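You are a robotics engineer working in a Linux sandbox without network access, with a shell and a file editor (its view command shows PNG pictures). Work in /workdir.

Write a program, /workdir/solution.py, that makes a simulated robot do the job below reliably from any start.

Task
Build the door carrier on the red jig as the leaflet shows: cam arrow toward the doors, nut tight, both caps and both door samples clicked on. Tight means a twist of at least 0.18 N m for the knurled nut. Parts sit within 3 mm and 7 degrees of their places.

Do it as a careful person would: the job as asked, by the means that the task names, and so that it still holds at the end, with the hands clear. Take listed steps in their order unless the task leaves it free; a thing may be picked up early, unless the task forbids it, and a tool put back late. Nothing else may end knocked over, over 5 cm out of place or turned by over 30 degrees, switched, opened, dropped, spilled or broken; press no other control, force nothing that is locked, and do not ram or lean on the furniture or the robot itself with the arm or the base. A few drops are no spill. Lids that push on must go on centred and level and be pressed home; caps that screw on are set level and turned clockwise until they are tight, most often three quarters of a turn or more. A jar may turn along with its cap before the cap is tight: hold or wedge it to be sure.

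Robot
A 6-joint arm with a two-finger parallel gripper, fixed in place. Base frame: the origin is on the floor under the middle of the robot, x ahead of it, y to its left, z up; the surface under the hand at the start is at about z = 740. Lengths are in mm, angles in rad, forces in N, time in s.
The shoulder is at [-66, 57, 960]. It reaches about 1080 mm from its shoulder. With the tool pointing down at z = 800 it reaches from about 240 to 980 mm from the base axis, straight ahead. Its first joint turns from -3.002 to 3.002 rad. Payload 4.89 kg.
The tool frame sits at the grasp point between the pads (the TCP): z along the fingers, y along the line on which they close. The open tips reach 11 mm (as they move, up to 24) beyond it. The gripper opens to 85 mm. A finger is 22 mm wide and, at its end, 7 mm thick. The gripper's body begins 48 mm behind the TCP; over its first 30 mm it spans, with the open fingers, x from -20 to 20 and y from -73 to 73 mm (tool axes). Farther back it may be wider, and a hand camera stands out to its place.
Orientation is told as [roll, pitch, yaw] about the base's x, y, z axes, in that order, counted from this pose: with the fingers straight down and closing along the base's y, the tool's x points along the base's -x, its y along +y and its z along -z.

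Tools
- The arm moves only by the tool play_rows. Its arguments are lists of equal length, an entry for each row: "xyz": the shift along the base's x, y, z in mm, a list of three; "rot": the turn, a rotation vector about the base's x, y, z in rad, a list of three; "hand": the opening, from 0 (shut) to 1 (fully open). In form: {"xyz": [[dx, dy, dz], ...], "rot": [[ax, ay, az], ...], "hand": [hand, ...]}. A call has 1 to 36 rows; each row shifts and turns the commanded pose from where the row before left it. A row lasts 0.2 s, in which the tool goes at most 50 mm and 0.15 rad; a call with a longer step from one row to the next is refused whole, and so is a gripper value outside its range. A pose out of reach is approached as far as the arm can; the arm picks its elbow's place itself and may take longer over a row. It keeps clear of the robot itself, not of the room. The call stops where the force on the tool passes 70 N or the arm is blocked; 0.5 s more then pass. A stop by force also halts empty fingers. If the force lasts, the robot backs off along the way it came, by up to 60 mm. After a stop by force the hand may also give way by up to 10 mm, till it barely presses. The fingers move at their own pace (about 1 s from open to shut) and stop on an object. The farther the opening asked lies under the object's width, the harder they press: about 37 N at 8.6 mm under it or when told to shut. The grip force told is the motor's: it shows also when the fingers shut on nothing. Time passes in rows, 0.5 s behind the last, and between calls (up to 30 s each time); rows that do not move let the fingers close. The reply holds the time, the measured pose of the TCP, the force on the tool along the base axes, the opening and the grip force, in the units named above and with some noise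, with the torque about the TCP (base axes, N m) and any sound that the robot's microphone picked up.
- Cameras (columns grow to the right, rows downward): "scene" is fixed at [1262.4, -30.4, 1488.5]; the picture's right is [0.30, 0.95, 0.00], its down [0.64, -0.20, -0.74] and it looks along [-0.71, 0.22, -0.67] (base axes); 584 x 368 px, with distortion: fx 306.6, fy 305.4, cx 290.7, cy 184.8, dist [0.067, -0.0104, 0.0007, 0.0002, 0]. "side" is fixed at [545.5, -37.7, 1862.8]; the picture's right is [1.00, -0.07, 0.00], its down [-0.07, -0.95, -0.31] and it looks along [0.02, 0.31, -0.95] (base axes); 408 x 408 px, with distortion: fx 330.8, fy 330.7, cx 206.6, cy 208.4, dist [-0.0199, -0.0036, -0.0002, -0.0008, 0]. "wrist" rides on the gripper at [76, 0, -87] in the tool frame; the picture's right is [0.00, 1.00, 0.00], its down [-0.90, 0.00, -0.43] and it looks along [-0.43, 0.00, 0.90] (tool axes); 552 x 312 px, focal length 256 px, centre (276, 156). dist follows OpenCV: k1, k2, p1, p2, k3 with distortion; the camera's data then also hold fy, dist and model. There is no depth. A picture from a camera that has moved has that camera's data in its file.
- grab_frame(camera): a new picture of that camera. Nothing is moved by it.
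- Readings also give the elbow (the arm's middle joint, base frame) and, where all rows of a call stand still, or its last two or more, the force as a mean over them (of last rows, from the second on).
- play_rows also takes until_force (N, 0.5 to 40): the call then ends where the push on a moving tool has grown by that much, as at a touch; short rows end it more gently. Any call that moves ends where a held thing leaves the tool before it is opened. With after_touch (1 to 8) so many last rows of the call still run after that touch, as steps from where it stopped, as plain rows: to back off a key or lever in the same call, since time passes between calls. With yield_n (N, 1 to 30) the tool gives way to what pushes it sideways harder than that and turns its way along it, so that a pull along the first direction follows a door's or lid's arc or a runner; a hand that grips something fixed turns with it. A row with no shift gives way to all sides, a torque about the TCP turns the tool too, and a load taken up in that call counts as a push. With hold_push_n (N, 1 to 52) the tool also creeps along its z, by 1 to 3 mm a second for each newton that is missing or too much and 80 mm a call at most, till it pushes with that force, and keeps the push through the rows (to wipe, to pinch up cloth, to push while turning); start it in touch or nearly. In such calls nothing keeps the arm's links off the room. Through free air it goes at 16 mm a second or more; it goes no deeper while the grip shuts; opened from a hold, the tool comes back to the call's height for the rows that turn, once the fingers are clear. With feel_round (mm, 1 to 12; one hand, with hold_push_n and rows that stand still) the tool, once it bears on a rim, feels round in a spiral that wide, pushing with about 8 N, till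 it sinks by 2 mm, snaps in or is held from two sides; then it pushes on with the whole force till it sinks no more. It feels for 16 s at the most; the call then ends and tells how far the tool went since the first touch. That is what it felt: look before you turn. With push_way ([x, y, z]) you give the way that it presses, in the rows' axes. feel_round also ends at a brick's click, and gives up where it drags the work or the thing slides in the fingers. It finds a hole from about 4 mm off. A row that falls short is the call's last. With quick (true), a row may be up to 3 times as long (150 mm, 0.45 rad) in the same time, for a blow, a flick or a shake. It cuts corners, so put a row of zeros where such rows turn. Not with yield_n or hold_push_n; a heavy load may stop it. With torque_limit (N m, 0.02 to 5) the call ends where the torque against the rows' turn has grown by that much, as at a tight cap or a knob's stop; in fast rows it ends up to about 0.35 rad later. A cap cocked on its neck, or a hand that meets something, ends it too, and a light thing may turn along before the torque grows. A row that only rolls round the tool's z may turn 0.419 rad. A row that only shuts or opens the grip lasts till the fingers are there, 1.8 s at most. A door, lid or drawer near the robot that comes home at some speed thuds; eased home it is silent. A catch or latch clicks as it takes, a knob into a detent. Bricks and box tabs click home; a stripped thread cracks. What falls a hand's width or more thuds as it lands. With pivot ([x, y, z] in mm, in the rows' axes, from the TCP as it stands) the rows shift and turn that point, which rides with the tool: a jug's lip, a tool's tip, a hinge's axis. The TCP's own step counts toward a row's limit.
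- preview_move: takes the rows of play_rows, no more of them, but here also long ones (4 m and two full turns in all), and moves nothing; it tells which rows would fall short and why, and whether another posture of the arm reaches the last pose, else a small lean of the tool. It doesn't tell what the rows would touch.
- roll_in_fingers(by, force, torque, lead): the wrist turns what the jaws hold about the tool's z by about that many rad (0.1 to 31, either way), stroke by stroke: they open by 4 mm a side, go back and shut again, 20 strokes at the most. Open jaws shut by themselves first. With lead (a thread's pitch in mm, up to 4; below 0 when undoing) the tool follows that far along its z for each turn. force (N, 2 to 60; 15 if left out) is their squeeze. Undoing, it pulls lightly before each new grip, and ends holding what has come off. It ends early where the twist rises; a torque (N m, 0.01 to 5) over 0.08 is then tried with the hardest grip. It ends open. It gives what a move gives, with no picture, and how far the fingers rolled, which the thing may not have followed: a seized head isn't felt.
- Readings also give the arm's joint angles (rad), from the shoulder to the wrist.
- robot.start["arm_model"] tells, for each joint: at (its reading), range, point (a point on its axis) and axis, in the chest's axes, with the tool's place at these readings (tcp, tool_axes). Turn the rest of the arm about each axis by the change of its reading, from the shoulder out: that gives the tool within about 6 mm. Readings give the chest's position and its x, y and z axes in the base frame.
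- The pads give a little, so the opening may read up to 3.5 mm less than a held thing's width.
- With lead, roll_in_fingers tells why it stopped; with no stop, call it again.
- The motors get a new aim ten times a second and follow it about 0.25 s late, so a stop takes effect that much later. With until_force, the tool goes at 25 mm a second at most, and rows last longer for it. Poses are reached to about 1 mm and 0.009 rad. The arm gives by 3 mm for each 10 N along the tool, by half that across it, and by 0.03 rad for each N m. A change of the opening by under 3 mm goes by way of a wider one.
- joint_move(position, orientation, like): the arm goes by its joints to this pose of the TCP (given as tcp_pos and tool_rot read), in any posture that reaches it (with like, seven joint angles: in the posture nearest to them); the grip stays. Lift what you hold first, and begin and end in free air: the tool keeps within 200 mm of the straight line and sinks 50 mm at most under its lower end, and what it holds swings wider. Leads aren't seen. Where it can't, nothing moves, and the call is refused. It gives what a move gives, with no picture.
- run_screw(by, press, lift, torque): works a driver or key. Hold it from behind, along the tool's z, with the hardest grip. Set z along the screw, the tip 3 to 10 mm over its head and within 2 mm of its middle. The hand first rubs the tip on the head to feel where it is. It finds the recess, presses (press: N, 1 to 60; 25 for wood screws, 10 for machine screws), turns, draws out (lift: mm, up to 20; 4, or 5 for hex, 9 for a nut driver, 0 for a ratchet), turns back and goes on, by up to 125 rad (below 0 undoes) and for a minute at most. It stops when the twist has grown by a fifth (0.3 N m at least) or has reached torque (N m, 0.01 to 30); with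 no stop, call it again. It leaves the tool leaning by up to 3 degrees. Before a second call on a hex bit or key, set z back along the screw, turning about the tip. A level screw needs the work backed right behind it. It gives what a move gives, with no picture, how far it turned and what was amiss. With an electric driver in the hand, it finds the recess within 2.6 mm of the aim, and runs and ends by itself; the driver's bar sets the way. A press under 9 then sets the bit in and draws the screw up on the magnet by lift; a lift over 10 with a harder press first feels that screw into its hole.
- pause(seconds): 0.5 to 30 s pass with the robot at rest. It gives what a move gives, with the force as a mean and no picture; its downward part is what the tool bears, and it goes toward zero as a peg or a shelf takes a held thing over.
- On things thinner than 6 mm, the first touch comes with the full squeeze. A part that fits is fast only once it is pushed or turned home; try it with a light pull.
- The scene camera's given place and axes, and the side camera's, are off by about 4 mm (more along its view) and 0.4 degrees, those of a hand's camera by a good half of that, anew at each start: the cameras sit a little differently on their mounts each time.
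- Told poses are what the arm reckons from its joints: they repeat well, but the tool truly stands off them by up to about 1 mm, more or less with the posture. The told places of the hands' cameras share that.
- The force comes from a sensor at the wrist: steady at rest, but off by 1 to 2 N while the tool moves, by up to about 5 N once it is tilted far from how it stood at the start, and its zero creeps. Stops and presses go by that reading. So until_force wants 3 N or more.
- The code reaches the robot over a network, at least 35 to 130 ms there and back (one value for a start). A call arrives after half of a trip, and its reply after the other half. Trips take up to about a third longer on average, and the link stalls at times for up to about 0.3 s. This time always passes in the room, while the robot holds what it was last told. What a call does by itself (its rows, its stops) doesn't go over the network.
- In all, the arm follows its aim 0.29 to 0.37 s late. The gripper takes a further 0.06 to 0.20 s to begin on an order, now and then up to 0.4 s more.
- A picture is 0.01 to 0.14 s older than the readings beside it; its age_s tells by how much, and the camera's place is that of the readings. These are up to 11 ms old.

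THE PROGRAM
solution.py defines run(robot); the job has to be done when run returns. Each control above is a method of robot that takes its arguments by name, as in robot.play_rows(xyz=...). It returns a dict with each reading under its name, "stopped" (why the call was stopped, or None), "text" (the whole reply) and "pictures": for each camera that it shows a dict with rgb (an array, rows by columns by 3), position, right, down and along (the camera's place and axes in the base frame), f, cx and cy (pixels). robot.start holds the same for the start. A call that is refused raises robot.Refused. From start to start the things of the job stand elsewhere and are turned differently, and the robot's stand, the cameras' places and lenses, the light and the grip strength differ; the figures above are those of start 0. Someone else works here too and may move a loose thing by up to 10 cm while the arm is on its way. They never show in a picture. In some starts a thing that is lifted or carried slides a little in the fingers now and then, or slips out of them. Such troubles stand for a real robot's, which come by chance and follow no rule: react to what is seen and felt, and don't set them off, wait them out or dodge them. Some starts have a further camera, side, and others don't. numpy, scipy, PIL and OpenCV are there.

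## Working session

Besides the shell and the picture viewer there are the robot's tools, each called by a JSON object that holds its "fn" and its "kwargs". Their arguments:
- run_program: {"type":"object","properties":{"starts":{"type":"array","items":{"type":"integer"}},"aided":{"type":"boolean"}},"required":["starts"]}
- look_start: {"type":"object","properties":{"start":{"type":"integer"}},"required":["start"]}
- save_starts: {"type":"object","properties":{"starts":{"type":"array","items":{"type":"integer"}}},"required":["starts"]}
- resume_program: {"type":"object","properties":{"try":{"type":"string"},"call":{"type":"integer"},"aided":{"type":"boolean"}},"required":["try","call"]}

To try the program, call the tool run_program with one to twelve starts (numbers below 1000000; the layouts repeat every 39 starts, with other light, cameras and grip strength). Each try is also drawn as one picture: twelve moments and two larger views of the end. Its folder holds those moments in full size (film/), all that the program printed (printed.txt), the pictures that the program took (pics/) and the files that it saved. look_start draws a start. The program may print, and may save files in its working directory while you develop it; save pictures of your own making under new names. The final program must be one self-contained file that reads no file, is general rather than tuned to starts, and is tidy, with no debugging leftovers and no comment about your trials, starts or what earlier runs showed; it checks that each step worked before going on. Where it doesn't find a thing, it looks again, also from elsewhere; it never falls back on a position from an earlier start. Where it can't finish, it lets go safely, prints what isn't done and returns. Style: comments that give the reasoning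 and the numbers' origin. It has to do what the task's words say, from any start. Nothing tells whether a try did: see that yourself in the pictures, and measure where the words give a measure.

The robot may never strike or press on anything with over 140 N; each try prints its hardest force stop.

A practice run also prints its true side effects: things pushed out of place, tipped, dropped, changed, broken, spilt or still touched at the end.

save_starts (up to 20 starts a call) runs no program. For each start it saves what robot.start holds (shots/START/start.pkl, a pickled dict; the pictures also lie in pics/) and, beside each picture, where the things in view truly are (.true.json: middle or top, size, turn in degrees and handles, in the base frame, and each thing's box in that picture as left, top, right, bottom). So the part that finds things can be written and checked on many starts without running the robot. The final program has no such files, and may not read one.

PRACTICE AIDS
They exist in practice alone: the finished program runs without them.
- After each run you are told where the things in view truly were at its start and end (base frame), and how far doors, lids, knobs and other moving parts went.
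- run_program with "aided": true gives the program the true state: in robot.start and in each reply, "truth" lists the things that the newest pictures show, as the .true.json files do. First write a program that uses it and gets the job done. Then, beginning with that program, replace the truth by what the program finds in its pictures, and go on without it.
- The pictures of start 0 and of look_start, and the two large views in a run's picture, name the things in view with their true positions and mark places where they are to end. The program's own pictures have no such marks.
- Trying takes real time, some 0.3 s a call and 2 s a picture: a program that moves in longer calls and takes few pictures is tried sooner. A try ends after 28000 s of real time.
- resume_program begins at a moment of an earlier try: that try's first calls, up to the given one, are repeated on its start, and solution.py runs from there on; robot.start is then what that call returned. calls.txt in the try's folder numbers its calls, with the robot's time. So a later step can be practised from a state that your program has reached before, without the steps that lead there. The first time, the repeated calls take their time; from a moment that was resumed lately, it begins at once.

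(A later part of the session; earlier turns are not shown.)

View /workdir/runs/024_start133/film.png

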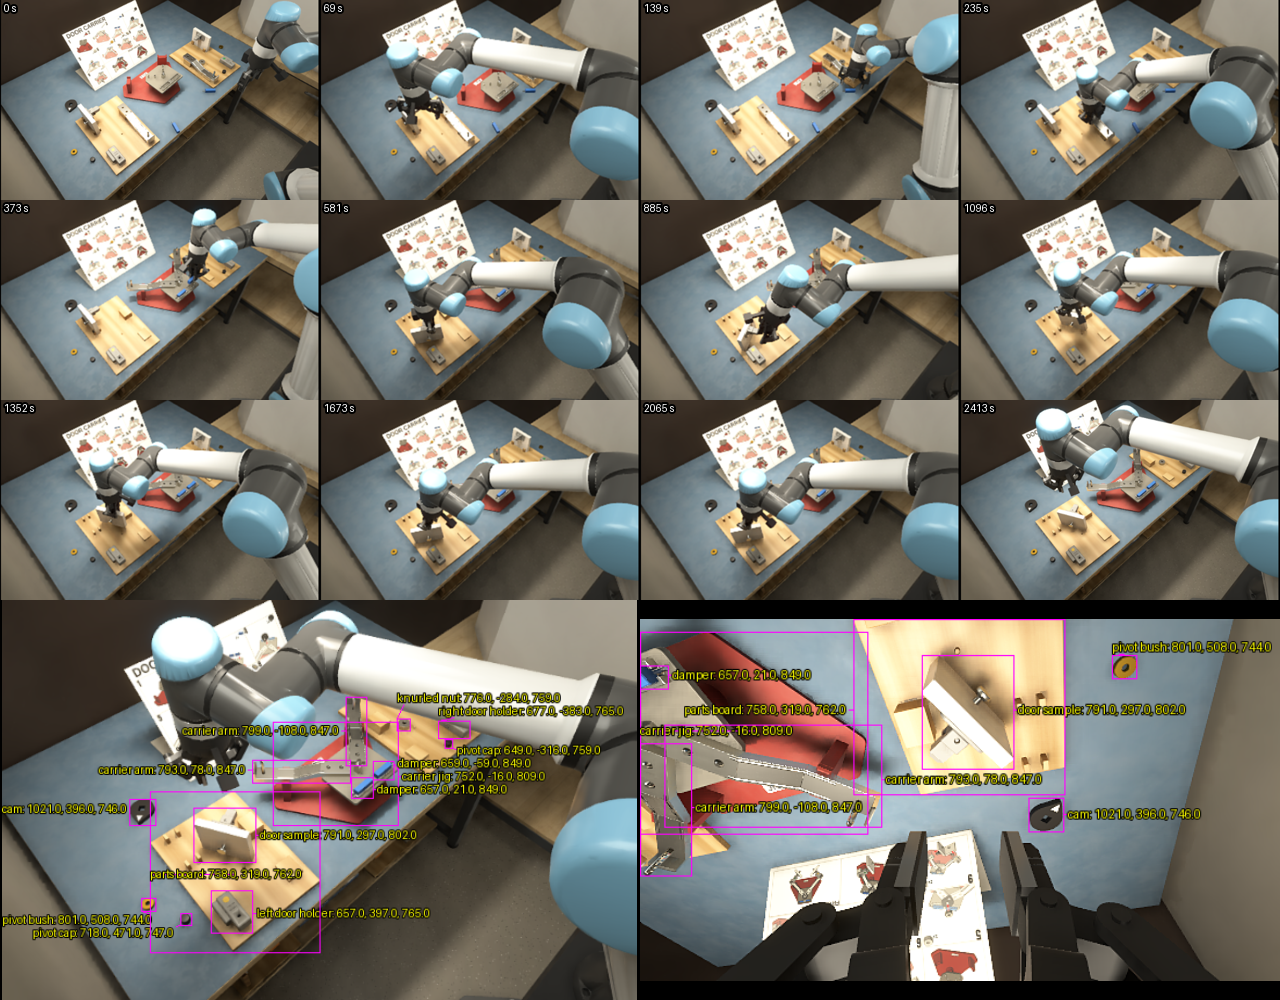

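```bash
cd /workdir; cat src/h_steps.py src/i_job.py
```

```text
# ======================================================================================
# The leaflet's steps
# ======================================================================================

class Step:
    """One part to put on.

    base: the step whose part carries the seat; place: the seat in that part's frame;
    entry: how far before the seat the part first meets something; along: the way it goes in;
    floor: the least height of the fingers on the part, to clear what lies round the seat and to guide it well.
    """

    def __init__(self, kind, name, base=None, place=None, entry=0.0, floor=-np.inf, along=-Z):
        self.kind, self.name, self.base, self.place = kind, name, base, place
        self.entry, self.floor, self.along = entry, floor, along
        self.on_jig = base.on_jig @ place if base else np.eye(4)
        self.part = None  # the thing, once it is on

    def seat(self):
        return self.base.part.T @ self.place

    def way(self):
        return self.seat()[:3, :3] @ self.along


def leaflet_steps(jig):
    """The parts in the leaflet's order. Heights follow from the stack of parts under each."""
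    def pair(kind, base, place, **more):
        return {side: Step(kind.format(word), f"{word} {kind.split()[-1]}", base[side], place(side), **more)
                for side, word in SIDES.items()}

    stand = Step("jig", "jig")
    stand.part = jig
    on_jig = dict.fromkeys(SIDES, stand)
    arms = pair("arm", on_jig, arm_seat, entry=17)
    dampers = pair("damper", on_jig, lambda side: flat(33 * side, 44.7, 100, rad(90 - 90 * side)), entry=9, floor=9.4)
    cam = Step("cam", "cam", stand, flat(0, 0, 112.8, rad(-90)), entry=26, floor=1)
    nut = Step("nut", "nut", stand, flat(0, 0, 124.8), entry=14, floor=2)
    bushes = pair("bush", arms, lambda side: flat(182, 0, -9.5), entry=46, floor=1)
    holders = pair("{} holder", arms, lambda side: flat(182, 0, -1.5, rad(-90 * side)), entry=38, floor=3)
    caps = pair("cap", arms, lambda side: flat(182, 0, 26.8), entry=10, floor=1)
    doors = pair("door", holders, lambda side: flat(85.7, 0, -74.6, rad(90)), entry=27, floor=60, along=Y)
    return [*arms.values(), *dampers.values(), cam, nut,
            *bushes.values(), *holders.values(), *caps.values(), *doors.values()]


# ======================================================================================
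# Doing the job
# ======================================================================================

class Job:
    ATTEMPTS = 8  # for each step

    def __init__(self, robot):
        self.world = World(Kinematics(robot.start))
        self.hand = Hand(robot, self.world)
        self.scout, self.planner = Scout(self.hand), Planner(self.hand)
        self.steps = []
        self.grasp = None  # how the held part was meant to be gripped

    @property
    def to_do(self):
        return [step for step in self.steps if not step.part]

    # ---- taking a part up and laying it down

    def take_hold(self, plan):
        """Shut the fingers on a part, and measure how it sits between them."""
        world, hand, thing, grasp, visit = self.world, self.hand, plan.thing, plan.grasp, plan.pick
        thing.T, thing.doubtful = visit.T @ inv(grasp.G), True
        hand.come_down(shifted(visit.T, visit.back), visit.opening)
        sigma = [2, 2, 0.3, 0, 0, 0.04] if thing.level else [1.5, 1.5, 0.6, 0.02, 0.02, 0.03]
        seen = refit(world, thing, [hand.picture()], sigma, pivot=grasp.G[:3, 3])
        if seen.score < 0.35:
            raise Trouble(f"the {thing.kind} is not where it was")
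        thing.T, goal = seen.T, seen.T @ grasp.G
        hand.settle(shifted(goal, visit.back))
        blocked = hand.touch((goal - hand.T)[:3, 3], 7) and np.linalg.norm((goal - hand.T)[:3, 3]) > 2.5
        if not blocked:
            hand.set_opening(grasp.width - 12)  # past the 8.6 mm that give the full squeeze
        if blocked or not -4.5 < hand.opening - grasp.width < 2:
            thing.shunned.append(goal)
            self.let_go(visit)
            raise Trouble(f"the fingers did not get round the {thing.kind}")
        # Shutting centres the part between the pads. A leaning one may also tip as they touch it.
        closing = hand.T[:3, 1]
        thing.T = shifted(thing.T, closing * (closing @ (hand.T - goal)[:3, 3]))
        sigma = [1, 0.3, 0.3, 0.003, 0.01, 0.02] if thing.level else [1.5, 0.3, 1, 0.01, 0.06, 0.02]
        thing.T = refit(world, thing, [hand.picture()], sigma, axes=hand.T[:3, :3], pivot=grasp.G[:3, 3]).T
        hand.held, hand.grip, hand.width, self.grasp = thing, inv(hand.T) @ thing.T, hand.opening, grasp

    def pick(self, plan):
        """Grip a part and lift it clear, drawing it out first if it lies under an overhang."""
        hand, thing = self.hand, plan.thing
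        self.take_hold(plan)
        out = self.planner.way_out(plan.pick.back)
        if any(hand.touch(shift, 14) for shift in ([4 * Z, out] if out.any() else [25 * Z])):
            thing.shunned.append(plan.pick.T)
            self.let_go(plan.pick)
            raise Trouble(f"the {thing.kind} does not come free")

    def let_go(self, visit):
        """Open as far as there is room, and back out along the fingers."""
        hand = self.hand
        hand.held = None
        hand.set_opening(visit.opening)
        hand.line(shifted(hand.aim, visit.back), 12)

    def lay_down(self, visit=None):
        """Lay the held part on a free spot."""
        hand, planner, thing, G = self.hand, self.planner, self.hand.held, self.grasp.G
        visit = visit or planner.table_visit(thing, G, self.grasp.width, tipping(thing.kind, G)[1],
                                             planner.free_spots(thing, True))
        if visit is None:
            raise Trouble(f"there is no room to lay the {thing.kind} down")
        hand.come_down(shifted(visit.T, 15 * Z))
        hand.touch(-17 * Z, 5)
        self.let_go(visit)
        thing.shunned, thing.stray = [], False

    def put_aside(self, things):
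        """Lay one of these parts on a free spot, or else a neighbour that keeps the hand from one.

        Returns whether it could.
        """
        planner = self.planner
        for thing in itertools.chain(things, (other for t in things for other in planner.blockers(t))):
            plan = planner.by_way_of_table(thing, thing.kind == self.to_do[0].kind)
            if plan:
                self.pick(plan)
                self.lay_down(plan.place)
                self.scout.views, self.scout.refuted = [], []
                self.scout.find_parts(thing.middle)
                return True
        return False

    def fetch(self, step):
        """Pick up a part for the step, held so that it can go to its seat.

        A stray one goes first if it can: it may block the seat, or get walled in by its twin.
        """
        def cost(plan):
            """Of two like parts, each goes to the seat that makes both ways short."""
            seats = [apply(self.scout.jig.T, s.on_jig[:3, 3]) for s in self.to_do if s.kind == step.kind]
            return plan.cost + np.subtract.reduce(np.linalg.norm(seats - plan.thing.middle, axis=1)) / 200

        for _ in range(6):
            strays = [t for t in self.world.loose(step.kind) if t.stray]
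            things = strays or self.world.loose(step.kind)
            plans = [plan for plan in (self.planner.direct(thing, step) for thing in things) if plan]
            if plans:
                return self.pick(min(plans, key=cost))
            if not self.put_aside(things):
                if len(things) == len(self.world.loose(step.kind)):
                    break
                for thing in strays:
                    thing.stray = False
        for thing in self.world.loose(step.kind):
            thing.doubtful = True
        raise Trouble(f"no grip takes the {step.kind} to its seat")

    # ---- room for the work

    def make_room(self):
        """Slide the jig if the next part would not fit in where it stands, and move what would be walled in."""
        world, hand, jig, steps = self.world, self.hand, self.scout.jig, self.to_do
        shift, start = self.planner.push(steps) or (None, None)
        T = jig.T if shift is None else shifted(jig.T, shift)
        world.reserved = [Thing("jig", T), *[Thing(step.kind, T @ step.on_jig) for step in steps],
                          *[Thing("door", T @ step.on_jig @ pose(-40 * Y)) for step in steps if step.kind == "door"]]
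        if self.planner.crowding(steps, T) >= 1:  # a later step will have the jig slide back
            world.reserved.append(Thing("jig", T @ pose(PUSH_MOST * Y)))
        for _ in range(4) if shift is not None or steps[0].kind == "arm" else ():
            if not self.put_aside([t for t in world.loose() if self.planner.walled_in(t, steps, T)]):
                break
        if shift is None:
            return
        hand.come_down(shifted(start, 50 * Z), PUSH_OPENING)
        if refit(world, jig, [hand.picture()], [1.5, 1.5, 0.3, 0, 0, 0.005]).score < 0.4 or hand.touch(-50 * Z, 7):
            raise Trouble("the jig is not where it was")
        stuck = hand.touch(shift + unit(shift) * (PUSH_GAP + 2), 40)  # it slides at 15 to 25 N; the arm gives by 2 mm
        world.move(jig, shifted(jig.T, (hand.T - start)[:3, 3] * (1, 1, 0) - unit(shift) * PUSH_GAP))
        hand.line(shifted(hand.aim, -unit(shift) * PUSH_GAP), 5)
        self.scout.views = []
        self.scout.refind(jig)
        if stuck:
            raise Trouble("the jig does not slide")

    # ---- putting a part on

    def check_grip(self, view):
        """Take over the held part's pose from the picture if it has slid in the fingers.

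        A slide lets it sink and turn about the line of closing, never rise or move sideways.
        Its bevels shift its edges by up to 2 px as the light changes, so less than 3 px is no slide.
        """
        hand, thing = self.hand, self.hand.held
        how = dict(axes=hand.T[:3, :3], pivot=self.grasp.point)
        best = still = refit(self.world, thing, [view], [0.3, 0.3, 0.3, 0.003, 0.003, 0.003], **how)
        for scale in (1, 3):
            slid = refit(self.world, thing, [view], scale * np.array([1.2, 0.15, 2, 0.004, 0.06, 0.004]), **how)
            centre, gripped = (apply(slid.T, p) - apply(thing.T, p) for p in (thing.shape.centre, self.grasp.point))
            sank = centre[2] < -0.5 and np.hypot(*gripped[:2]) < 2 - centre[2] / 2
            if (view.shift(thing.shape, still.T, slid.T) > 3 and slid.score > 1.12 * best.score
                    and (sank or slid.score > 1.8 * still.score)):
                best = slid
        if best.score < 0.25:
            raise Trouble(f"the {thing.kind} does not sit in the fingers as it did")
        if best is not still:
            thing.T, hand.grip = best.T, inv(hand.T) @ best.T

    def check_seat(self, step, view, least):
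        """Measure the seat in the picture that shows the held part too, so that errors of the arm and
        the camera cancel. Returns whether the seat was there."""
        world, jig, base = self.world, self.scout.jig, step.base.part
        still, nudged_on = (refit(world, jig, [view], sigma, pivot=step.on_jig[:3, 3])
                            for sigma in ([1.2, 1.2, 0.3, 0, 0, 0.002], [3, 3, 0.3, 0, 0, 0.02]))
        seen = nudged_on if nudged_on.count > 150 and nudged_on.score > 1.1 * still.score else still
        if seen.count > 60:
            if seen.score < least:
                return False
            world.move(jig, seen.T)
        if base is not jig:  # an arm has 0.4 mm of play on its pins; a holder swivels by 3 degrees
            seen = refit(world, base, [view], [0.7, 0.7, 0.3, 0, 0, 0.03 if step.kind == "door" else 0.004],
                         pivot=step.place[:3, 3] * (step.kind != "door"))
            base.T = seen.T
        return seen.score > least - 0.1

    def line_up(self, step):
        """Bring the held part before its seat and measure both. Returns the Visit."""
        hand, least = self.hand, 0.45
        for _ in range(4):
            visit = self.planner.seat_visit(hand.held, step, self.grasp.G, self.grasp.width)
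            if visit is None:
                break
            # From 22 mm above, the camera sees the seat past the part. A door comes down before its holder.
            hand.come_down(self.aim_for(step, visit, step.entry + 6, 45 if step.kind == "door" else 16))
            view = hand.picture()
            before = hand.grip
            self.check_grip(view)
            if not self.check_seat(step, view, least):
                hand.rise(220)
                if not self.scout.refresh(self.scout.jig.middle):
                    least = 0.3
                elif self.planner.push([step]):
                    raise Trouble("the jig has been moved to where there is no room")
            elif np.linalg.norm(rotvec(hand.grip @ inv(before))) < rad(4):
                return visit
        raise Trouble(f"the {step.kind} could not be lined up with its seat")

    def aim_for(self, step, visit, back=0.0, up=0.0):
        """The tool's pose with the held part so far before its seat."""
        return shifted(step.seat() @ visit.spin @ inv(self.hand.grip), up * Z - back * step.way())

    def short(self, step, visit):
        return (self.aim_for(step, visit) - self.hand.T)[:3, 3] @ step.way()

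    def holds(self, way):
        """A light pull, 3 mm and so some 6 N: whether the part is fast."""
        hand, before = self.hand, self.hand.force
        hand.line(shifted(hand.aim, -3 * way), 1)
        pull = (hand.force - before) @ way
        hand.line(shifted(hand.aim, 3 * way), 1)
        return pull > 3.5

    def push_home(self, step, visit):
        """Push the held part along its way, feeling round where it catches. Returns whether it got home.

        Caps and doors click at 3 N, and the jig slides at 12 N or more, hence the light pushes.
        """
        hand, way, clicks = self.hand, step.way(), step.kind in ("cap", "door")
        rest = 8.5 if step.kind == "nut" else 0.0  # where the nut meets its thread
        hand.heard = ""
        hand.touch(way * (max(self.short(step, visit), 0) + 3), 7)
        for reach in (3, 5):
            if self.short(step, visit) > rest + (2 if clicks else 4) and "snap" not in hand.heard:
                hand.play([hand.aim] * 2, hold_push_n=8 if step.kind == "door" else 10,
                          feel_round=reach, push_way=way.tolist())
        if clicks and "snap" not in hand.heard and self.short(step, visit) < 5:
            hand.touch(way * 4, 11)
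            return "snap" in hand.heard or self.holds(way)
        return self.short(step, visit) < rest + 4 or clicks and "snap" in hand.heard

    def insert(self, step):
        """Line the held part up and slide it home, backing off to measure anew if it catches. Returns the Visit."""
        hand = self.hand
        for _ in range(3):
            visit = self.line_up(step)
            start = self.aim_for(step, visit, step.entry + 4)
            if not hand.line(start, 5, until_force=7):
                hand.settle(start)
                if self.push_home(step, visit):
                    return visit
            self.back_off(step, visit)
        raise Trouble(f"the {step.kind} does not go in")

    def back_off(self, step, visit):
        hand = self.hand
        if hand.touch(step.way() * (self.short(step, visit) - step.entry - 8), 12):
            self.let_go(visit)
            raise Trouble(f"the {step.kind} is stuck short of its seat")

    def resume(self, step):
        """Grip a part that a trouble left on its way into the seat, and push it home.

        Returns the Visit, or None if the part is yet to be fetched or inserted.
        """
        for thing in self.world.loose(step.kind):
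            short = np.clip((step.seat() - thing.T)[:3, 3] @ step.way(), 0, step.entry)
            on_its_way = alike(thing.kind, thing.T, shifted(step.seat(), -short * step.way()), 3, rad(7))
            plan = on_its_way and self.planner.direct(thing, step)
            if plan:
                self.take_hold(plan)
                if thing.kind in ROUND:
                    plan.pick.spin = flat(0, 0, 0, yaw_of(inv(step.seat()) @ thing.T))
                if self.push_home(step, plan.pick):
                    return plan.pick
                return self.back_off(step, plan.pick)

    def tighten(self, step, visit):
        """Run the nut down its 1.5 mm thread until the twist is 0.25 N m, well over the 0.18 asked."""
        hand, nut = self.hand, self.hand.held
        if lean_of(hand.T) > rad(3) or np.hypot(*hand.grip[:2, 3]) > 1.5:  # the wrist must roll about the stud
            height = self.short(step, visit)
            self.let_go(visit)
            G = Grasp("nut", DOWN, self.grasp.width, 7.5 * Z, 5).G
            visit = self.planner.seat_visit(nut, step, G, self.grasp.width)
            if visit is None:
                raise Trouble("the hand cannot get over the stud")
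            hand.grip = inv(G)
            hand.come_down(self.aim_for(step, visit, height + 30), visit.opening)
            if not self.check_seat(step, hand.picture(), 0.35):
                raise Trouble("the jig is not where it was")
            hand.settle(self.aim_for(step, visit, height + 30))
            hand.touch(-30 * Z, 7)
        hand.held, tight = None, False
        for _ in range(5):  # a call makes 2.5 of the 6 turns
            if not tight:
                stopped = hand.call("roll_in_fingers", by=31, force=15, torque=0.25, lead=1.5)["stopped"]
                tight = "rose to the torque" in (stopped or "")
        self.let_go(visit)
        if not tight:
            raise Trouble("the nut did not run down tight")

    def seated(self, step, thing, views):
        """Whether the views show the part in its seat, well within the 3 mm and 7 degrees allowed.

        One that is perched on the seat's rim shows in a free fit, which then finds clearly more edges elsewhere.
        """
        seat, free = step.seat(), []
        for up in (5, 0):
            thing.T = shifted(seat, up * Z)
            free.append(refit(self.world, thing, views, [2.5, 2.5, 2.5, 0.08, 0.08, 0.06], pivot=thing.shape.centre))
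        seen = refit(self.world, thing, views, [1, 1, 0.5, 0.005, 0.005, 0.02], pivot=(0, 0, 0))
        other = max(free, key=lambda f: f.score)
        if other.score > 1.2 * seen.score and max(view.shift(thing.shape, seen.T, other.T) for view in views) > 4:
            seen = other
        good = seen.score > 0.3 and alike(thing.kind, seen.T, seat, 2.8, rad(5))
        thing.T = pose((*seen.T[:2, 3], seat[2, 3]), Z * yaw_of(seen.T)) if good else seen.T
        return good

    def confirm(self, step, thing, from_above):
        """Add views of the released part's flanks to one from above, until two of them show it seated."""
        views, flank = [from_above], yaw_of(step.seat()) + np.pi / 2
        thing.T = step.seat()
        for k in range(3):
            view = self.hand.look_at(thing.middle, 170, rad(40), flank + np.pi * k, thing, views)
            views += [view] if view else []
            if k:
                self.check_seat(step, views[-1], 0.3)
            if self.seated(step, thing, views[-2:]):
                step.part, thing.built, thing.doubtful = thing, True, False
                return
        raise Trouble(f"the {step.kind} is not seen in its seat")

    def put_on(self, step):
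        visit = self.resume(step)
        if not self.hand.held:
            self.make_room()
            self.fetch(step)
        thing, visit = self.hand.held, visit or self.insert(step)
        if step.kind == "nut":
            self.tighten(step, visit)
        else:
            self.let_go(visit)
        self.confirm(step, thing, self.hand.picture())

    def review(self, step):
        """Look once more at a part that is on, and put it on again if it has left its seat."""
        thing = step.part
        if not thing:
            return self.put_on(step)
        view = self.hand.look_at(thing.middle, 150, rad(12), None, thing) or self.hand.picture()
        if not self.check_seat(step, view, 0.3):
            raise Trouble("the jig is not where it was")
        step.part, thing.built, thing.doubtful = None, False, True
        self.confirm(step, thing, view)

    # ---- the whole

    def take_stock(self):
        """After a trouble: get clear, free the hand, and find what has moved or fallen."""
        hand, place = self.hand, self.hand.T[:3, 3]
        hand.rise(200)
        self.scout.refresh(place)
        if hand.held:
            self.lay_down()
        self.world.seats = [(step.kind, step.seat()) for step in self.to_do if step.base.part]
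        self.scout.find_parts(place, fallen=True)

    def start_over(self):
        self.hand.rise(390)
        self.world.forget()
        self.hand.camera.mount, self.scout.views = np.eye(4), []

    def attempt(self, name, work, recover):
        """Do a piece of work, recovering and starting it anew after each trouble."""
        for attempt in range(self.ATTEMPTS):
            try:
                if attempt:
                    recover()
                return work()
            except TROUBLES as trouble:
                print(f"{name}: {trouble}")
        raise Trouble(f"the {name} did not work out in {self.ATTEMPTS} attempts")

    def run(self):
        scout = self.scout
        self.attempt("survey", scout.survey, self.start_over)
        self.steps = leaflet_steps(scout.jig)
        self.attempt("search for the parts", lambda: scout.find_parts(scout.jig.middle), self.take_stock)
        for step in self.steps:
            self.attempt(step.name, lambda: self.put_on(step), self.take_stock)
            print(f"{step.name}: on")
        for step in self.steps:
            if step.kind == "damper":  # all else is clamped or clicked on by now; a jolt may have unseated these
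                self.attempt(step.name, lambda: self.review(step), self.take_stock)

    def stand_clear(self):
        """Lay down what the hand holds, on a free spot or else right where it is, and lift the hand away."""
        hand = self.hand
        with contextlib.suppress(*TROUBLES):
            if hand.held:
                self.lay_down()
        with contextlib.suppress(*TROUBLES):
            if hand.held:
                hand.touch(Z * (self.world.table - hand.aim[2, 3]), 5)
                hand.held = None
                hand.set_opening(hand.opening + 10)
            hand.rise(330)


def run(robot):
    job = Job(robot)
    try:
        job.run()
    except Trouble as trouble:
        print(f"Giving up: {trouble}. Not done: {', '.join(step.name for step in job.to_do) or 'everything'}.")
    else:
        print("The door carrier is built.")
    job.stand_clear()
```

```bash
cd /workdir; cat src/d_motion.py
```

```text
# ======================================================================================
# The arm: what it reaches, what stands in its way, and moving it
# ======================================================================================

DOWN = np.diag([-1.0, 1.0, -1.0])  # the tool's axes at roll = pitch = yaw = 0
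FARTHEST = 1090.0  # mm from the first joint at which a hand that leans by 60 degrees still grips


class Trouble(Exception):
    """A step did not work out; whoever catches this looks again and retries, or gives up."""


TROUBLES = (Trouble, ValueError, cv2.error)  # a picture that shows next to nothing can upset a fit's arithmetic


class Kinematics:
    """Closed-form joint angles of this six-joint arm, in the elbow-up posture it starts in."""

    def __init__(self, start):
        model = start["arm_model"]
        p, axis = np.array(model["point"]), np.array(model["axis"])
        self.foot = np.array(start["chest position"]) + p[0]
        self.upper, self.fore = (np.linalg.norm(np.cross(b - a, axis[1])) for a, b in ((p[1], p[3]), (p[3], p[4])))
        self.offset = (p[5] - p[0]) @ axis[1]
        self.link = (p[5] - p[6]) @ axis[5]
        self.hand = (np.array(model["tcp"]) - p[5]) @ axis[6]

    def solve(self, T):
        """(reach to spare in mm, turn of the first joint, of the last, points along the wrist)."""
        wrist = T[:3, 3] - self.hand * T[:3, 2] - self.foot
        r = np.hypot(*wrist[:2])
        first = np.arctan2(wrist[1], wrist[0]) - np.arcsin(min(1.0, self.offset / r))
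        out, side = np.array([np.cos(first), np.sin(first), 0]), np.array([-np.sin(first), np.cos(first), 0])
        link = unit(np.cross(T[:3, 2], side))
        bend = wrist - self.link * link
        span = np.hypot(bend @ out, bend[2])
        last = np.arctan2(T[:3, 0] @ np.cross(link, T[:3, 2]), -T[:3, 0] @ link)
        # Stay off a stretched or folded elbow, the wrist's singular pose and the last joint's end.
        spare = min(self.upper + self.fore - 6 - span, bend @ out - 200,
                    300 * (0.9 - abs(T[:3, 2] @ side)), 300 * (2.97 - abs(last)))
        end = bend - self.offset * side
        lift = np.arctan2(bend[2], bend @ out) + np.arccos(min(1.0, span / (self.upper + self.fore)))
        elbow = self.upper * (np.cos(lift) * out + np.sin(lift) * Z)
        return spare, first, last, self.foot + np.array([wrist, bend, *np.linspace(end, elbow, 5)[:4]])

    def reaches(self, T, spare=0.0):
        return self.solve(T)[0] >= spare

    def lean_and_spin(self, T):
        """The tool's lean from straight down, and its yaw counted as the joints wind it up."""
        lean = turn_between(-Z, T[:3, 2])
        spin = yaw_of(pose(turn=-lean)[:3, :3] @ T[:3, :3] @ DOWN)
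        _, first, last, _ = self.solve(T)
        return np.r_[lean, first - last + wrap(spin - first + last)]

    def between(self, A, B, step=45.0, turn=0.14):
        """Poses along the straight way from A to B that do not wind the last joint past its end."""
        a, b = self.lean_and_spin(A), self.lean_and_spin(B)
        n = int(max(np.linalg.norm(B[:3, 3] - A[:3, 3]) / step,
                    (np.linalg.norm(b[:3] - a[:3]) + abs(b[3] - a[3])) / turn)) + 1
        poses = []
        for t in np.arange(1, n + 1) / n:
            c = a + t * (b - a)
            poses.append(pose(A[:3, 3] + t * (B[:3, 3] - A[:3, 3]),
                              (pose(turn=c[:3]) @ flat(0, 0, 0, c[3]))[:3, :3] @ DOWN))
        return poses


class Thing:
    def __init__(self, kind, T):
        self.kind, self.shape, self.T = kind, SHAPES[kind], T
        self.built = False  # whether it sits in its place on the jig
        self.level = True  # whether it rests on a level face, rather than leaning on something
        self.doubtful = False  # whether it may have moved since it was measured
        self.stray = False  # whether it has fallen, or been moved by someone
        self.shunned = []  # tool poses from which gripping it failed
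        self._skin_pose = self._skin = None

    @property
    def middle(self):
        return apply(self.T, self.shape.middle)

    @property
    def skin(self):
        """The shape's skin where the thing stands, the highest point first."""
        if self._skin_pose is not self.T:
            points = apply(self.T, self.shape.skin)
            self._skin_pose, self._skin = self.T, points[np.argsort(-points[:, 2])]
        return self._skin


class World:
    """The things that have been found, as obstacles and as screens before the camera."""

    CELL, CORNER, CELLS = 5.0, np.array([-1150.0, -1300.0]), (520, 520)  # a map round the whole reach

    def __init__(self, kinematics):
        self.kinematics = kinematics
        self.table = 740.0
        self.forget()

    def forget(self):
        self.things = []
        self.seats = []  # (kind, pose) of the free seats, into which a part may fall
        self.reserved = []  # things as they will stand later; nothing is laid down there
        self.top = np.full(self.CELLS, 1e3, np.float32)  # mm inside the table's outline
        self.room = np.full(self.CELLS, 1e3, np.float32)  # mm from where a wall may stand

    def cells(self, points):
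        index = np.clip(np.rint((points[..., :2] - self.CORNER) / self.CELL).astype(int), 0, self.CELLS[0] - 1)
        return index[..., 0], index[..., 1]

    def set_outline(self, points):
        """Walls may stand right at the table's edges, except on the robot's side."""
        def inside(points):
            hull = cv2.convexHull(np.transpose(self.cells(points)[::-1]).astype(np.int32))
            filled = cv2.fillConvexPoly(np.zeros(self.CELLS, np.uint8), hull, 1)
            return self.CELL * (cv2.distanceTransform(filled, cv2.DIST_L2, 5)
                                - cv2.distanceTransform(1 - filled, cv2.DIST_L2, 5))
        self.top = inside(points)
        self.room = inside(np.r_[points[:, :2], circle(380, *self.kinematics.foot[:2])]) + 25

    def wall_near(self, points):
        """After a bump: if one of the hand's points is near the table's edge, a wall stands right there."""
        room = self.room[self.cells(points)]
        if room.min() < 90:
            i, j = self.cells(points[room.argmin()])
            apart = self.CELL * np.hypot(*(np.indices(self.CELLS) - np.reshape((i, j), (2, 1, 1))))
            self.room = self.room - (room.min() + 15) * np.exp(-(apart / 400) ** 2)

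    def heights(self, margins, but=(), also=()):
        """For each margin, a map of the highest point within that distance."""
        top = np.full(self.CELLS, self.table, np.float32)
        for thing in [*self.things, *also]:
            if thing not in but:
                np.maximum.at(top, self.cells(thing.skin), thing.skin[:, 2])
        return [cv2.dilate(top, disc(margin / self.CELL)) for margin in margins]

    def lowered(self, thing):
        """Where a thing would first touch down if it fell straight."""
        under = self.heights([9], [thing])[0][self.cells(thing.skin)]
        return shifted(thing.T, -Z * max((thing.skin[:, 2] - under).min(), 0))

    def all(self, *kinds):
        return [t for t in self.things if t.kind in kinds]

    def loose(self, *kinds):
        return [t for t in self.all(*(kinds or PARTS)) if not t.built]

    def riders(self, carrier):
        """What moves along with the jig or a board."""
        normals, offsets = carrier.shape.faces[0]
        return [t for t in self.all(*PARTS) if (carrier.kind == "jig" if t.built else
                8 < t.shape.lowest(t.T) - self.table < 40
                and (normals[:-2] @ apply(inv(carrier.T), t.middle) < offsets[:-2]).all())]

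    def move(self, carrier, T):
        for rider in self.riders(carrier):
            rider.T = T @ inv(carrier.T) @ rider.T
        carrier.T = T

    def screens(self, *but):
        return [(t.shape, t.T) for t in self.things if t not in but]

    def clearance(self, T, boxes, but=(), enough=40.0):
        """The least gap (mm, `enough` at most) between the hand at T, its arm and all else."""
        half = (boxes[:, 1] - boxes[:, 0]) / 2
        centre = boxes.mean(1)
        lowest = (T[2, 3] + centre[:, 0] * T[2, 0] + centre[:, 2] * T[2, 2] - np.abs(centre[:, 1] * T[2, 1])
                  - half @ np.abs(T[2, :3])).min()
        gap = min(enough, lowest - self.table)
        joints = self.kinematics.solve(T)[3]
        spine = np.r_[T[:3, 3] - np.outer([0, 80, 160, 240], T[:3, 2]), joints]
        low, high = boxes[:, 0].min(0), boxes[:, 1].max(0)
        rim = apply(T, [(108, 0, -100), (-60, 0, -100), (0, 74, -50), (0, -74, -50), (0, 0, 20)])
        tips = np.array([(x, sign * y, boxes[0, 1, 2]) for x in (-11, 11) for y in boxes[0, :, 1] for sign in (-1, 1)])
        gap = min(gap, joints[:, 2].min() - 62 - self.table,
                  self.room[self.cells(rim)].min(), self.room[self.cells(joints[:2])].min() - 62)
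        for thing in self.things:
            if thing in but or np.linalg.norm(spine - thing.middle, axis=1).min() > thing.shape.radius + 190:
                continue
            points = thing.skin
            points = points[:np.searchsorted(-points[:, 2], gap - lowest)]
            if not len(points):
                continue
            if points[0, 2] > joints[:, 2].min() - 62 - gap:  # the wrist's bodies are 62 mm round
                gap = min(gap, cdist(joints, points).min() - 62)
            if np.linalg.norm(T[:3, 3] - thing.middle) < thing.shape.radius + 60:  # corners slip between skin points
                gap = min(gap, -thing.shape.depth_inside(apply(inv(thing.T) @ T, tips)).max())
            local = T[:3, :3].T @ (points - T[:3, 3]).T
            local[1] = np.abs(local[1])
            for axis in (1, 0, 2):
                local = local.compress((local[axis] > low[axis] - enough) & (local[axis] < high[axis] + enough), axis=1)
            if local.size:
                out = np.abs(local[:, None] - centre.T[..., None]) - half.T[..., None]
                gap = min(gap, (np.sqrt((np.maximum(out, 0) ** 2).sum(0)) + np.minimum(out.max(0), 0)).min())
        return gap


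class Hand:
    """Sends the rows, keeps track of the commanded pose and knows what the fingers hold."""

    def __init__(self, robot, world):
        self.robot, self.world, self.kinematics = robot, world, world.kinematics
        self.camera = Camera()
        self.held = self.grip = self.width = None  # the thing in the fingers, its pose in the tool frame, its width
        self.heard = ""  # the sounds since this was last emptied
        self._read(robot.start)
        self.aim, self.asked = self.T, min(self.opening, FULL_OPENING)

    def _read(self, reply):
        self.reply = reply
        self.T = pose(reply["tcp_pos"], Rotation.from_euler("xyz", reply["tool_rot"]).as_matrix() @ DOWN)
        self.opening, self.force = reply["opening"], np.array(reply["contact_force"])
        self.heard += str(reply.get("heard") or "")
        if self.held:
            self.held.T = self.T @ self.grip

    def call(self, control, **arguments):
        """One control of the robot after which the commanded pose is known only as measured."""
        try:
            self._read(getattr(self.robot, control)(**arguments))
        except self.robot.Refused as refusal:
            raise Trouble(f"{control} was refused: {refusal}")
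        self.aim = self.T
        if self.held and ("left the tool" in (self.reply["stopped"] or "") or self.opening < self.width - 6):
            dropped, self.held = self.held, None
            dropped.T, dropped.stray = self.world.lowered(dropped), True
            raise Trouble(f"the {dropped.kind} slipped out of the fingers")
        return self.reply

    def play(self, poses, opening=None, **manner):
        """Go through the poses, a row each. Returns why the robot stopped early, if it did."""
        if opening is not None:
            self.asked = float(np.clip(opening, 0, FULL_OPENING))
        for k in range(0, len(poses), 36):
            chain = [self.aim, *poses[k:k + 36]]
            self.call("play_rows", xyz=[(b[:3, 3] - a[:3, 3]).tolist() for a, b in zip(chain, chain[1:])],
                      rot=[rotvec(b[:3, :3] @ a[:3, :3].T).tolist() for a, b in zip(chain, chain[1:])],
                      hand=[self.asked / FULL_OPENING] * (len(chain) - 1), **manner)
            if self.reply["stopped"]:
                return self.reply["stopped"]
            if not set(manner) - {"until_force"} and np.linalg.norm(self.T[:3, 3] - chain[-1][:3, 3]) < 15:
                self.aim = chain[-1]
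        return None

    def line(self, T, step=45.0, opening=None, **manner):
        return self.play(self.kinematics.between(self.aim, T, step), opening, **manner)

    def settle(self, goal):
        """Bring the measured pose as near to a close goal as the robot can.

        Its aim moves in whole steps of 1 mm and 0.009 rad, so whole steps are asked for.
        """
        for _ in range(3):
            shift = np.round(goal[:3, 3] - self.T[:3, 3])
            turn = np.round(rotvec(goal[:3, :3] @ self.T[:3, :3].T) / 0.009) * 0.009
            if np.abs(goal[:3, 3] - self.T[:3, 3]).max() < 0.62 and np.abs(rotvec(goal @ inv(self.T))).max() < 0.0055:
                break
            if self.line(nudged(self.aim, np.r_[shift, turn], self.aim[:3, 3], np.eye(3)), 25):
                raise Trouble(f"the hand was stopped: {self.reply['stopped']}")

    def touch(self, shift, force=6.0):
        """Move straight until the push has grown by `force`. Returns whether it did."""
        return bool(self.line(shifted(self.aim, shift), max(2.0, np.linalg.norm(shift) / 30), until_force=force))

    def set_opening(self, opening):
        self.play([self.aim], opening)

    def rise(self, height):
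        """Go straight up to that height over the table, or as near to it as the arm reaches."""
        for z in np.arange(self.world.table + height, self.aim[2, 3], -20):
            above = shifted(self.aim, Z * (z - self.aim[2, 3]))
            if self.kinematics.reaches(above):
                return self.line(above, 30)

    def boxes(self, opening=None):
        """The hand's boxes, and those round the solids of what it holds."""
        boxes = list(hand_boxes(self.opening if opening is None else max(opening, self.opening),
                                self.opening if opening is None else min(opening, self.opening)))
        for solid in self.held.shape.solids if self.held else ():
            p = apply(self.grip, solid.reshape(-1, 3))
            boxes.append([(p[:, 0].min(), -9, p[:, 2].min()), (p[:, 0].max(), np.abs(p[:, 1]).max(), p[:, 2].max())])
        return np.array(boxes)

    def gap(self, T, opening=None, enough=40.0):
        return self.world.clearance(T, self.boxes(opening), [self.held], enough)

    def outside(self, opening):
        """Points on the hand and on what it holds (tool frame), about 12 mm apart."""
        points = [hand_skin(round(max(opening, self.opening)), round(min(opening, self.opening)))]
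        if self.held:
            skin = self.held.shape.skin
            points.append(apply(self.grip, skin[np.unique(np.round(skin / 8), axis=0, return_index=True)[1]]))
        return np.concatenate(points)

    def route(self, goal, opening):
        """Poses along the best of some bowed ways to the goal, each no higher than it must be.

        A way keeps 22 mm clear, and 8 mm near its ends; it leaves and reaches them upright.
        A load is kept low and away from the table's edge, lest a slip send it to the floor.
        """
        world, kinematics, start = self.world, self.kinematics, self.aim
        tight, wide, wider = world.heights((9, 24, 75), [self.held])
        wide = np.maximum(wide, world.table + 14)  # a small part may lie where none was seen
        outside = self.outside(opening)
        straight = [start] + kinematics.between(start, goal, 14, 0.07)
        t = np.linspace(0, 1, len(straight))
        across = unit(np.cross(Z, goal[:3, 3] - start[:3, 3] + X * 1e-3))
        length = level_distance(goal[:3, 3], start[:3, 3])

        def reached(T):
            inward = unit((kinematics.foot - T[:3, 3]) * (1, 1, 0))
            near = level_distance(kinematics.foot, T[:3, 3]) < 500
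            for shift in np.arange(0, 130, 10) * (-1 if near else 1):
                if kinematics.reaches(shifted(T, inward * shift), -3):
                    return shifted(T, inward * shift)

        def room(T):
            wrist = kinematics.solve(T)[3][:2]
            return min(world.room[world.cells(apply(T, outside))].min(), world.room[world.cells(wrist)].min() - 62)

        def least(T):
            from_end = min(level_distance(T[:3, 3], end[:3, 3]) for end in (start, goal))
            heights, spare = (tight, 6) if from_end < 45 else (wide, 22)
            points, joints = apply(T, outside), kinematics.solve(T)[3]
            lacking = max((heights[world.cells(points)] + spare - points[:, 2]).max(),
                          (wider[world.cells(joints)] + 66 - joints[:, 2]).max())
            return T[2, 3] + lacking + 1e3 * (room(T) < wall)

        def toll(T):
            """The cost of a mm. A part that falls tumbles about half as far as it fell, and half its own size."""
            if not self.held:
                return 1
            shape, at = self.held.shape, T @ self.grip
            high, inside = shape.lowest(at) - world.table, world.top[world.cells(apply(at, shape.centre))]
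            return 1 + (high / 100) ** 2 + 40 * np.exp(-inside / (20 + 0.35 * high + 0.3 * shape.radius))

        best, wall = None, min(12, room(start) - 5, room(goal) - 5)
        bows, peaks = ((40, 80, 125, 175, 230), (0.5, 0.3, 0.7)) if self.held else ((60, 130, 220), (0.5,))
        for bow, peak in [(0, 0.5)] + [(side * bow, peak) for bow in bows for peak in peaks for side in SIDES]:
            if best and (abs(bow) > length + 60 or best[0] < np.hypot(length, 2 * bow) + 60):
                continue
            aside = bow * np.sin(np.interp(t, (0, peak, 1), (0, np.pi / 2, np.pi)))
            way = [shifted(T, across * by) for T, by in zip(straight, aside)]
            for _ in range(2):  # higher up the reach is shorter
                way = [reached(T) for T in way]
                if any(T is None for T in way):
                    break
                at = np.array([T[:3, 3] for T in way])
                along = np.r_[0, np.cumsum(np.maximum(level_distance(at[1:], at[:-1]), 4))]
                z = np.array([least(T) for T in way])
                z = np.maximum(z, [T[2, 3] for T in straight]) if not self.held else z
                z[[0, -1]] = np.maximum(z[[0, -1]], (start[2, 3], goal[2, 3]))
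                z = (z - 0.8 * np.maximum(np.abs(along[:, None] - along) - 15, 0)).max(1)
                z = np.minimum(np.maximum.accumulate(z), np.maximum.accumulate(z[::-1])[::-1])
                way = [shifted(T, Z * (height - T[2, 3])) for T, height in zip(way, z)]
            else:
                at = np.array([T[:3, 3] for T in (start, *way, goal)])
                cost = np.linalg.norm(np.diff(at, axis=0), axis=1) @ [toll(T) for T in (*way, goal)]
                if z.max() < world.table + 520 and (best is None or cost < best[0]):
                    best = cost, way
        if best is None:
            raise Trouble("no free way for the hand")
        return best[1]

    def go(self, goal, opening=None):
        """Travel through free air, slower with a load. The arm lags, so it rests a row at corners.

        Low down it sinks by 13 mm a row at most: a stop comes 0.3 s late, and at 3.3 N for
        each mm that leaves the 70 N of the robot's own stop under 140 N.
        """
        way = self.route(goal, self.asked if opening is None else opening)
        step = 20 if self.held else 48
        poses = []
        for leg in ([way[0]], way, [goal]):
            last = poses[-1] if poses else self.aim
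            if max(np.abs(T - last).max() for T in leg) < 1e-3:
                continue
            fine = [T for a, b in zip([last, *leg], leg) for T in self.kinematics.between(a, b, 6, 0.035)]
            for T, following in zip(fine, fine[1:]):
                if (np.linalg.norm((following - last)[:3, 3]) > step
                        or last[2, 3] - following[2, 3] > 13 and following[2, 3] < self.world.table + 180
                        or np.linalg.norm(rotvec(following @ inv(last))) > 0.145):
                    poses.append(last := T)
            poses += [fine[-1]] * (1 if leg[-1] is goal else 2)
        if self.play(poses or [goal], opening):
            self.world.wall_near(apply(self.T, self.outside(self.opening)))
            raise Trouble(f"the hand was stopped on its way: {self.reply['stopped']}")

    def come_down(self, goal, opening=None):
        """Go to a pose low among the things, the last of the way by feel: one may have been moved there."""
        above = shifted(goal, (15 if self.held else 40) * Z)
        self.go(above if self.kinematics.reaches(above) else goal, opening)
        if self.line(goal, 5, until_force=10):
            raise Trouble("the hand met something on its way down")

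    def picture(self):
        picture = self.robot.grab_frame(camera="wrist")["pictures"]["wrist"]
        return View(picture, self.camera, self.opening)

    @staticmethod
    def stance(target, heading, tilt, distance):
        """The tool pose whose camera looks at the target, `tilt` from straight down."""
        camera = flat(*target, heading) @ pose(turn=-Y * tilt) @ pose(Z * distance, np.array([Y, X, -Z]).T)
        return camera @ inv(HAND_CAMERA)

    def look_at(self, target, distance, tilt=rad(20), heading=None, subject=None, unlike=()):
        """A picture from the handiest free pose near the wished one that shows the target, or None.

        With `unlike` (earlier views) the line of sight differs from theirs by 25 degrees or more.
        """
        target = np.asarray(target, float)
        now = self.kinematics.lean_and_spin(self.aim)[3]
        heading = now if heading is None else heading
        probes = target + [(0, 0, 0)]
        if subject is not None:
            top = apply(subject.T, subject.shape.corners)
            probes = top[np.linspace(0, len(top) - 1, 16).astype(int)]
        screens = self.world.screens(subject, self.held)
        options = []
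        for turn, t, far in itertools.product(rad(np.arange(-180, 180, 22.5)), rad([0, 12, 25, 38, 50, 62]),
                                              (1.0, 1.2, 1.5, 1.9)):
            options.append((abs(turn) * 0.5 + abs(t - tilt) * 2 + (far - 1) * 2.5, heading + turn, t, far * distance))
        best = None
        for cost, *how in sorted(options):
            if best is not None and cost > best[0]:
                break
            T = self.stance(target, *how)
            eye = apply(T, HAND_CAMERA[:3, 3])
            if any(unit(eye - target) @ unit(v.eye - target) > np.cos(rad(25)) for v in unlike):
                continue
            if not self.kinematics.reaches(T, 5) or self.gap(T, enough=19) < 18:
                continue
            cost += 6 * np.any([shape.hides(at, eye, probes) for shape, at in screens] or [[False]], axis=0).mean()
            if best is None or cost < best[0]:
                best = cost, T
        if best is not None:
            self.go(best[1])
            return self.picture()
```

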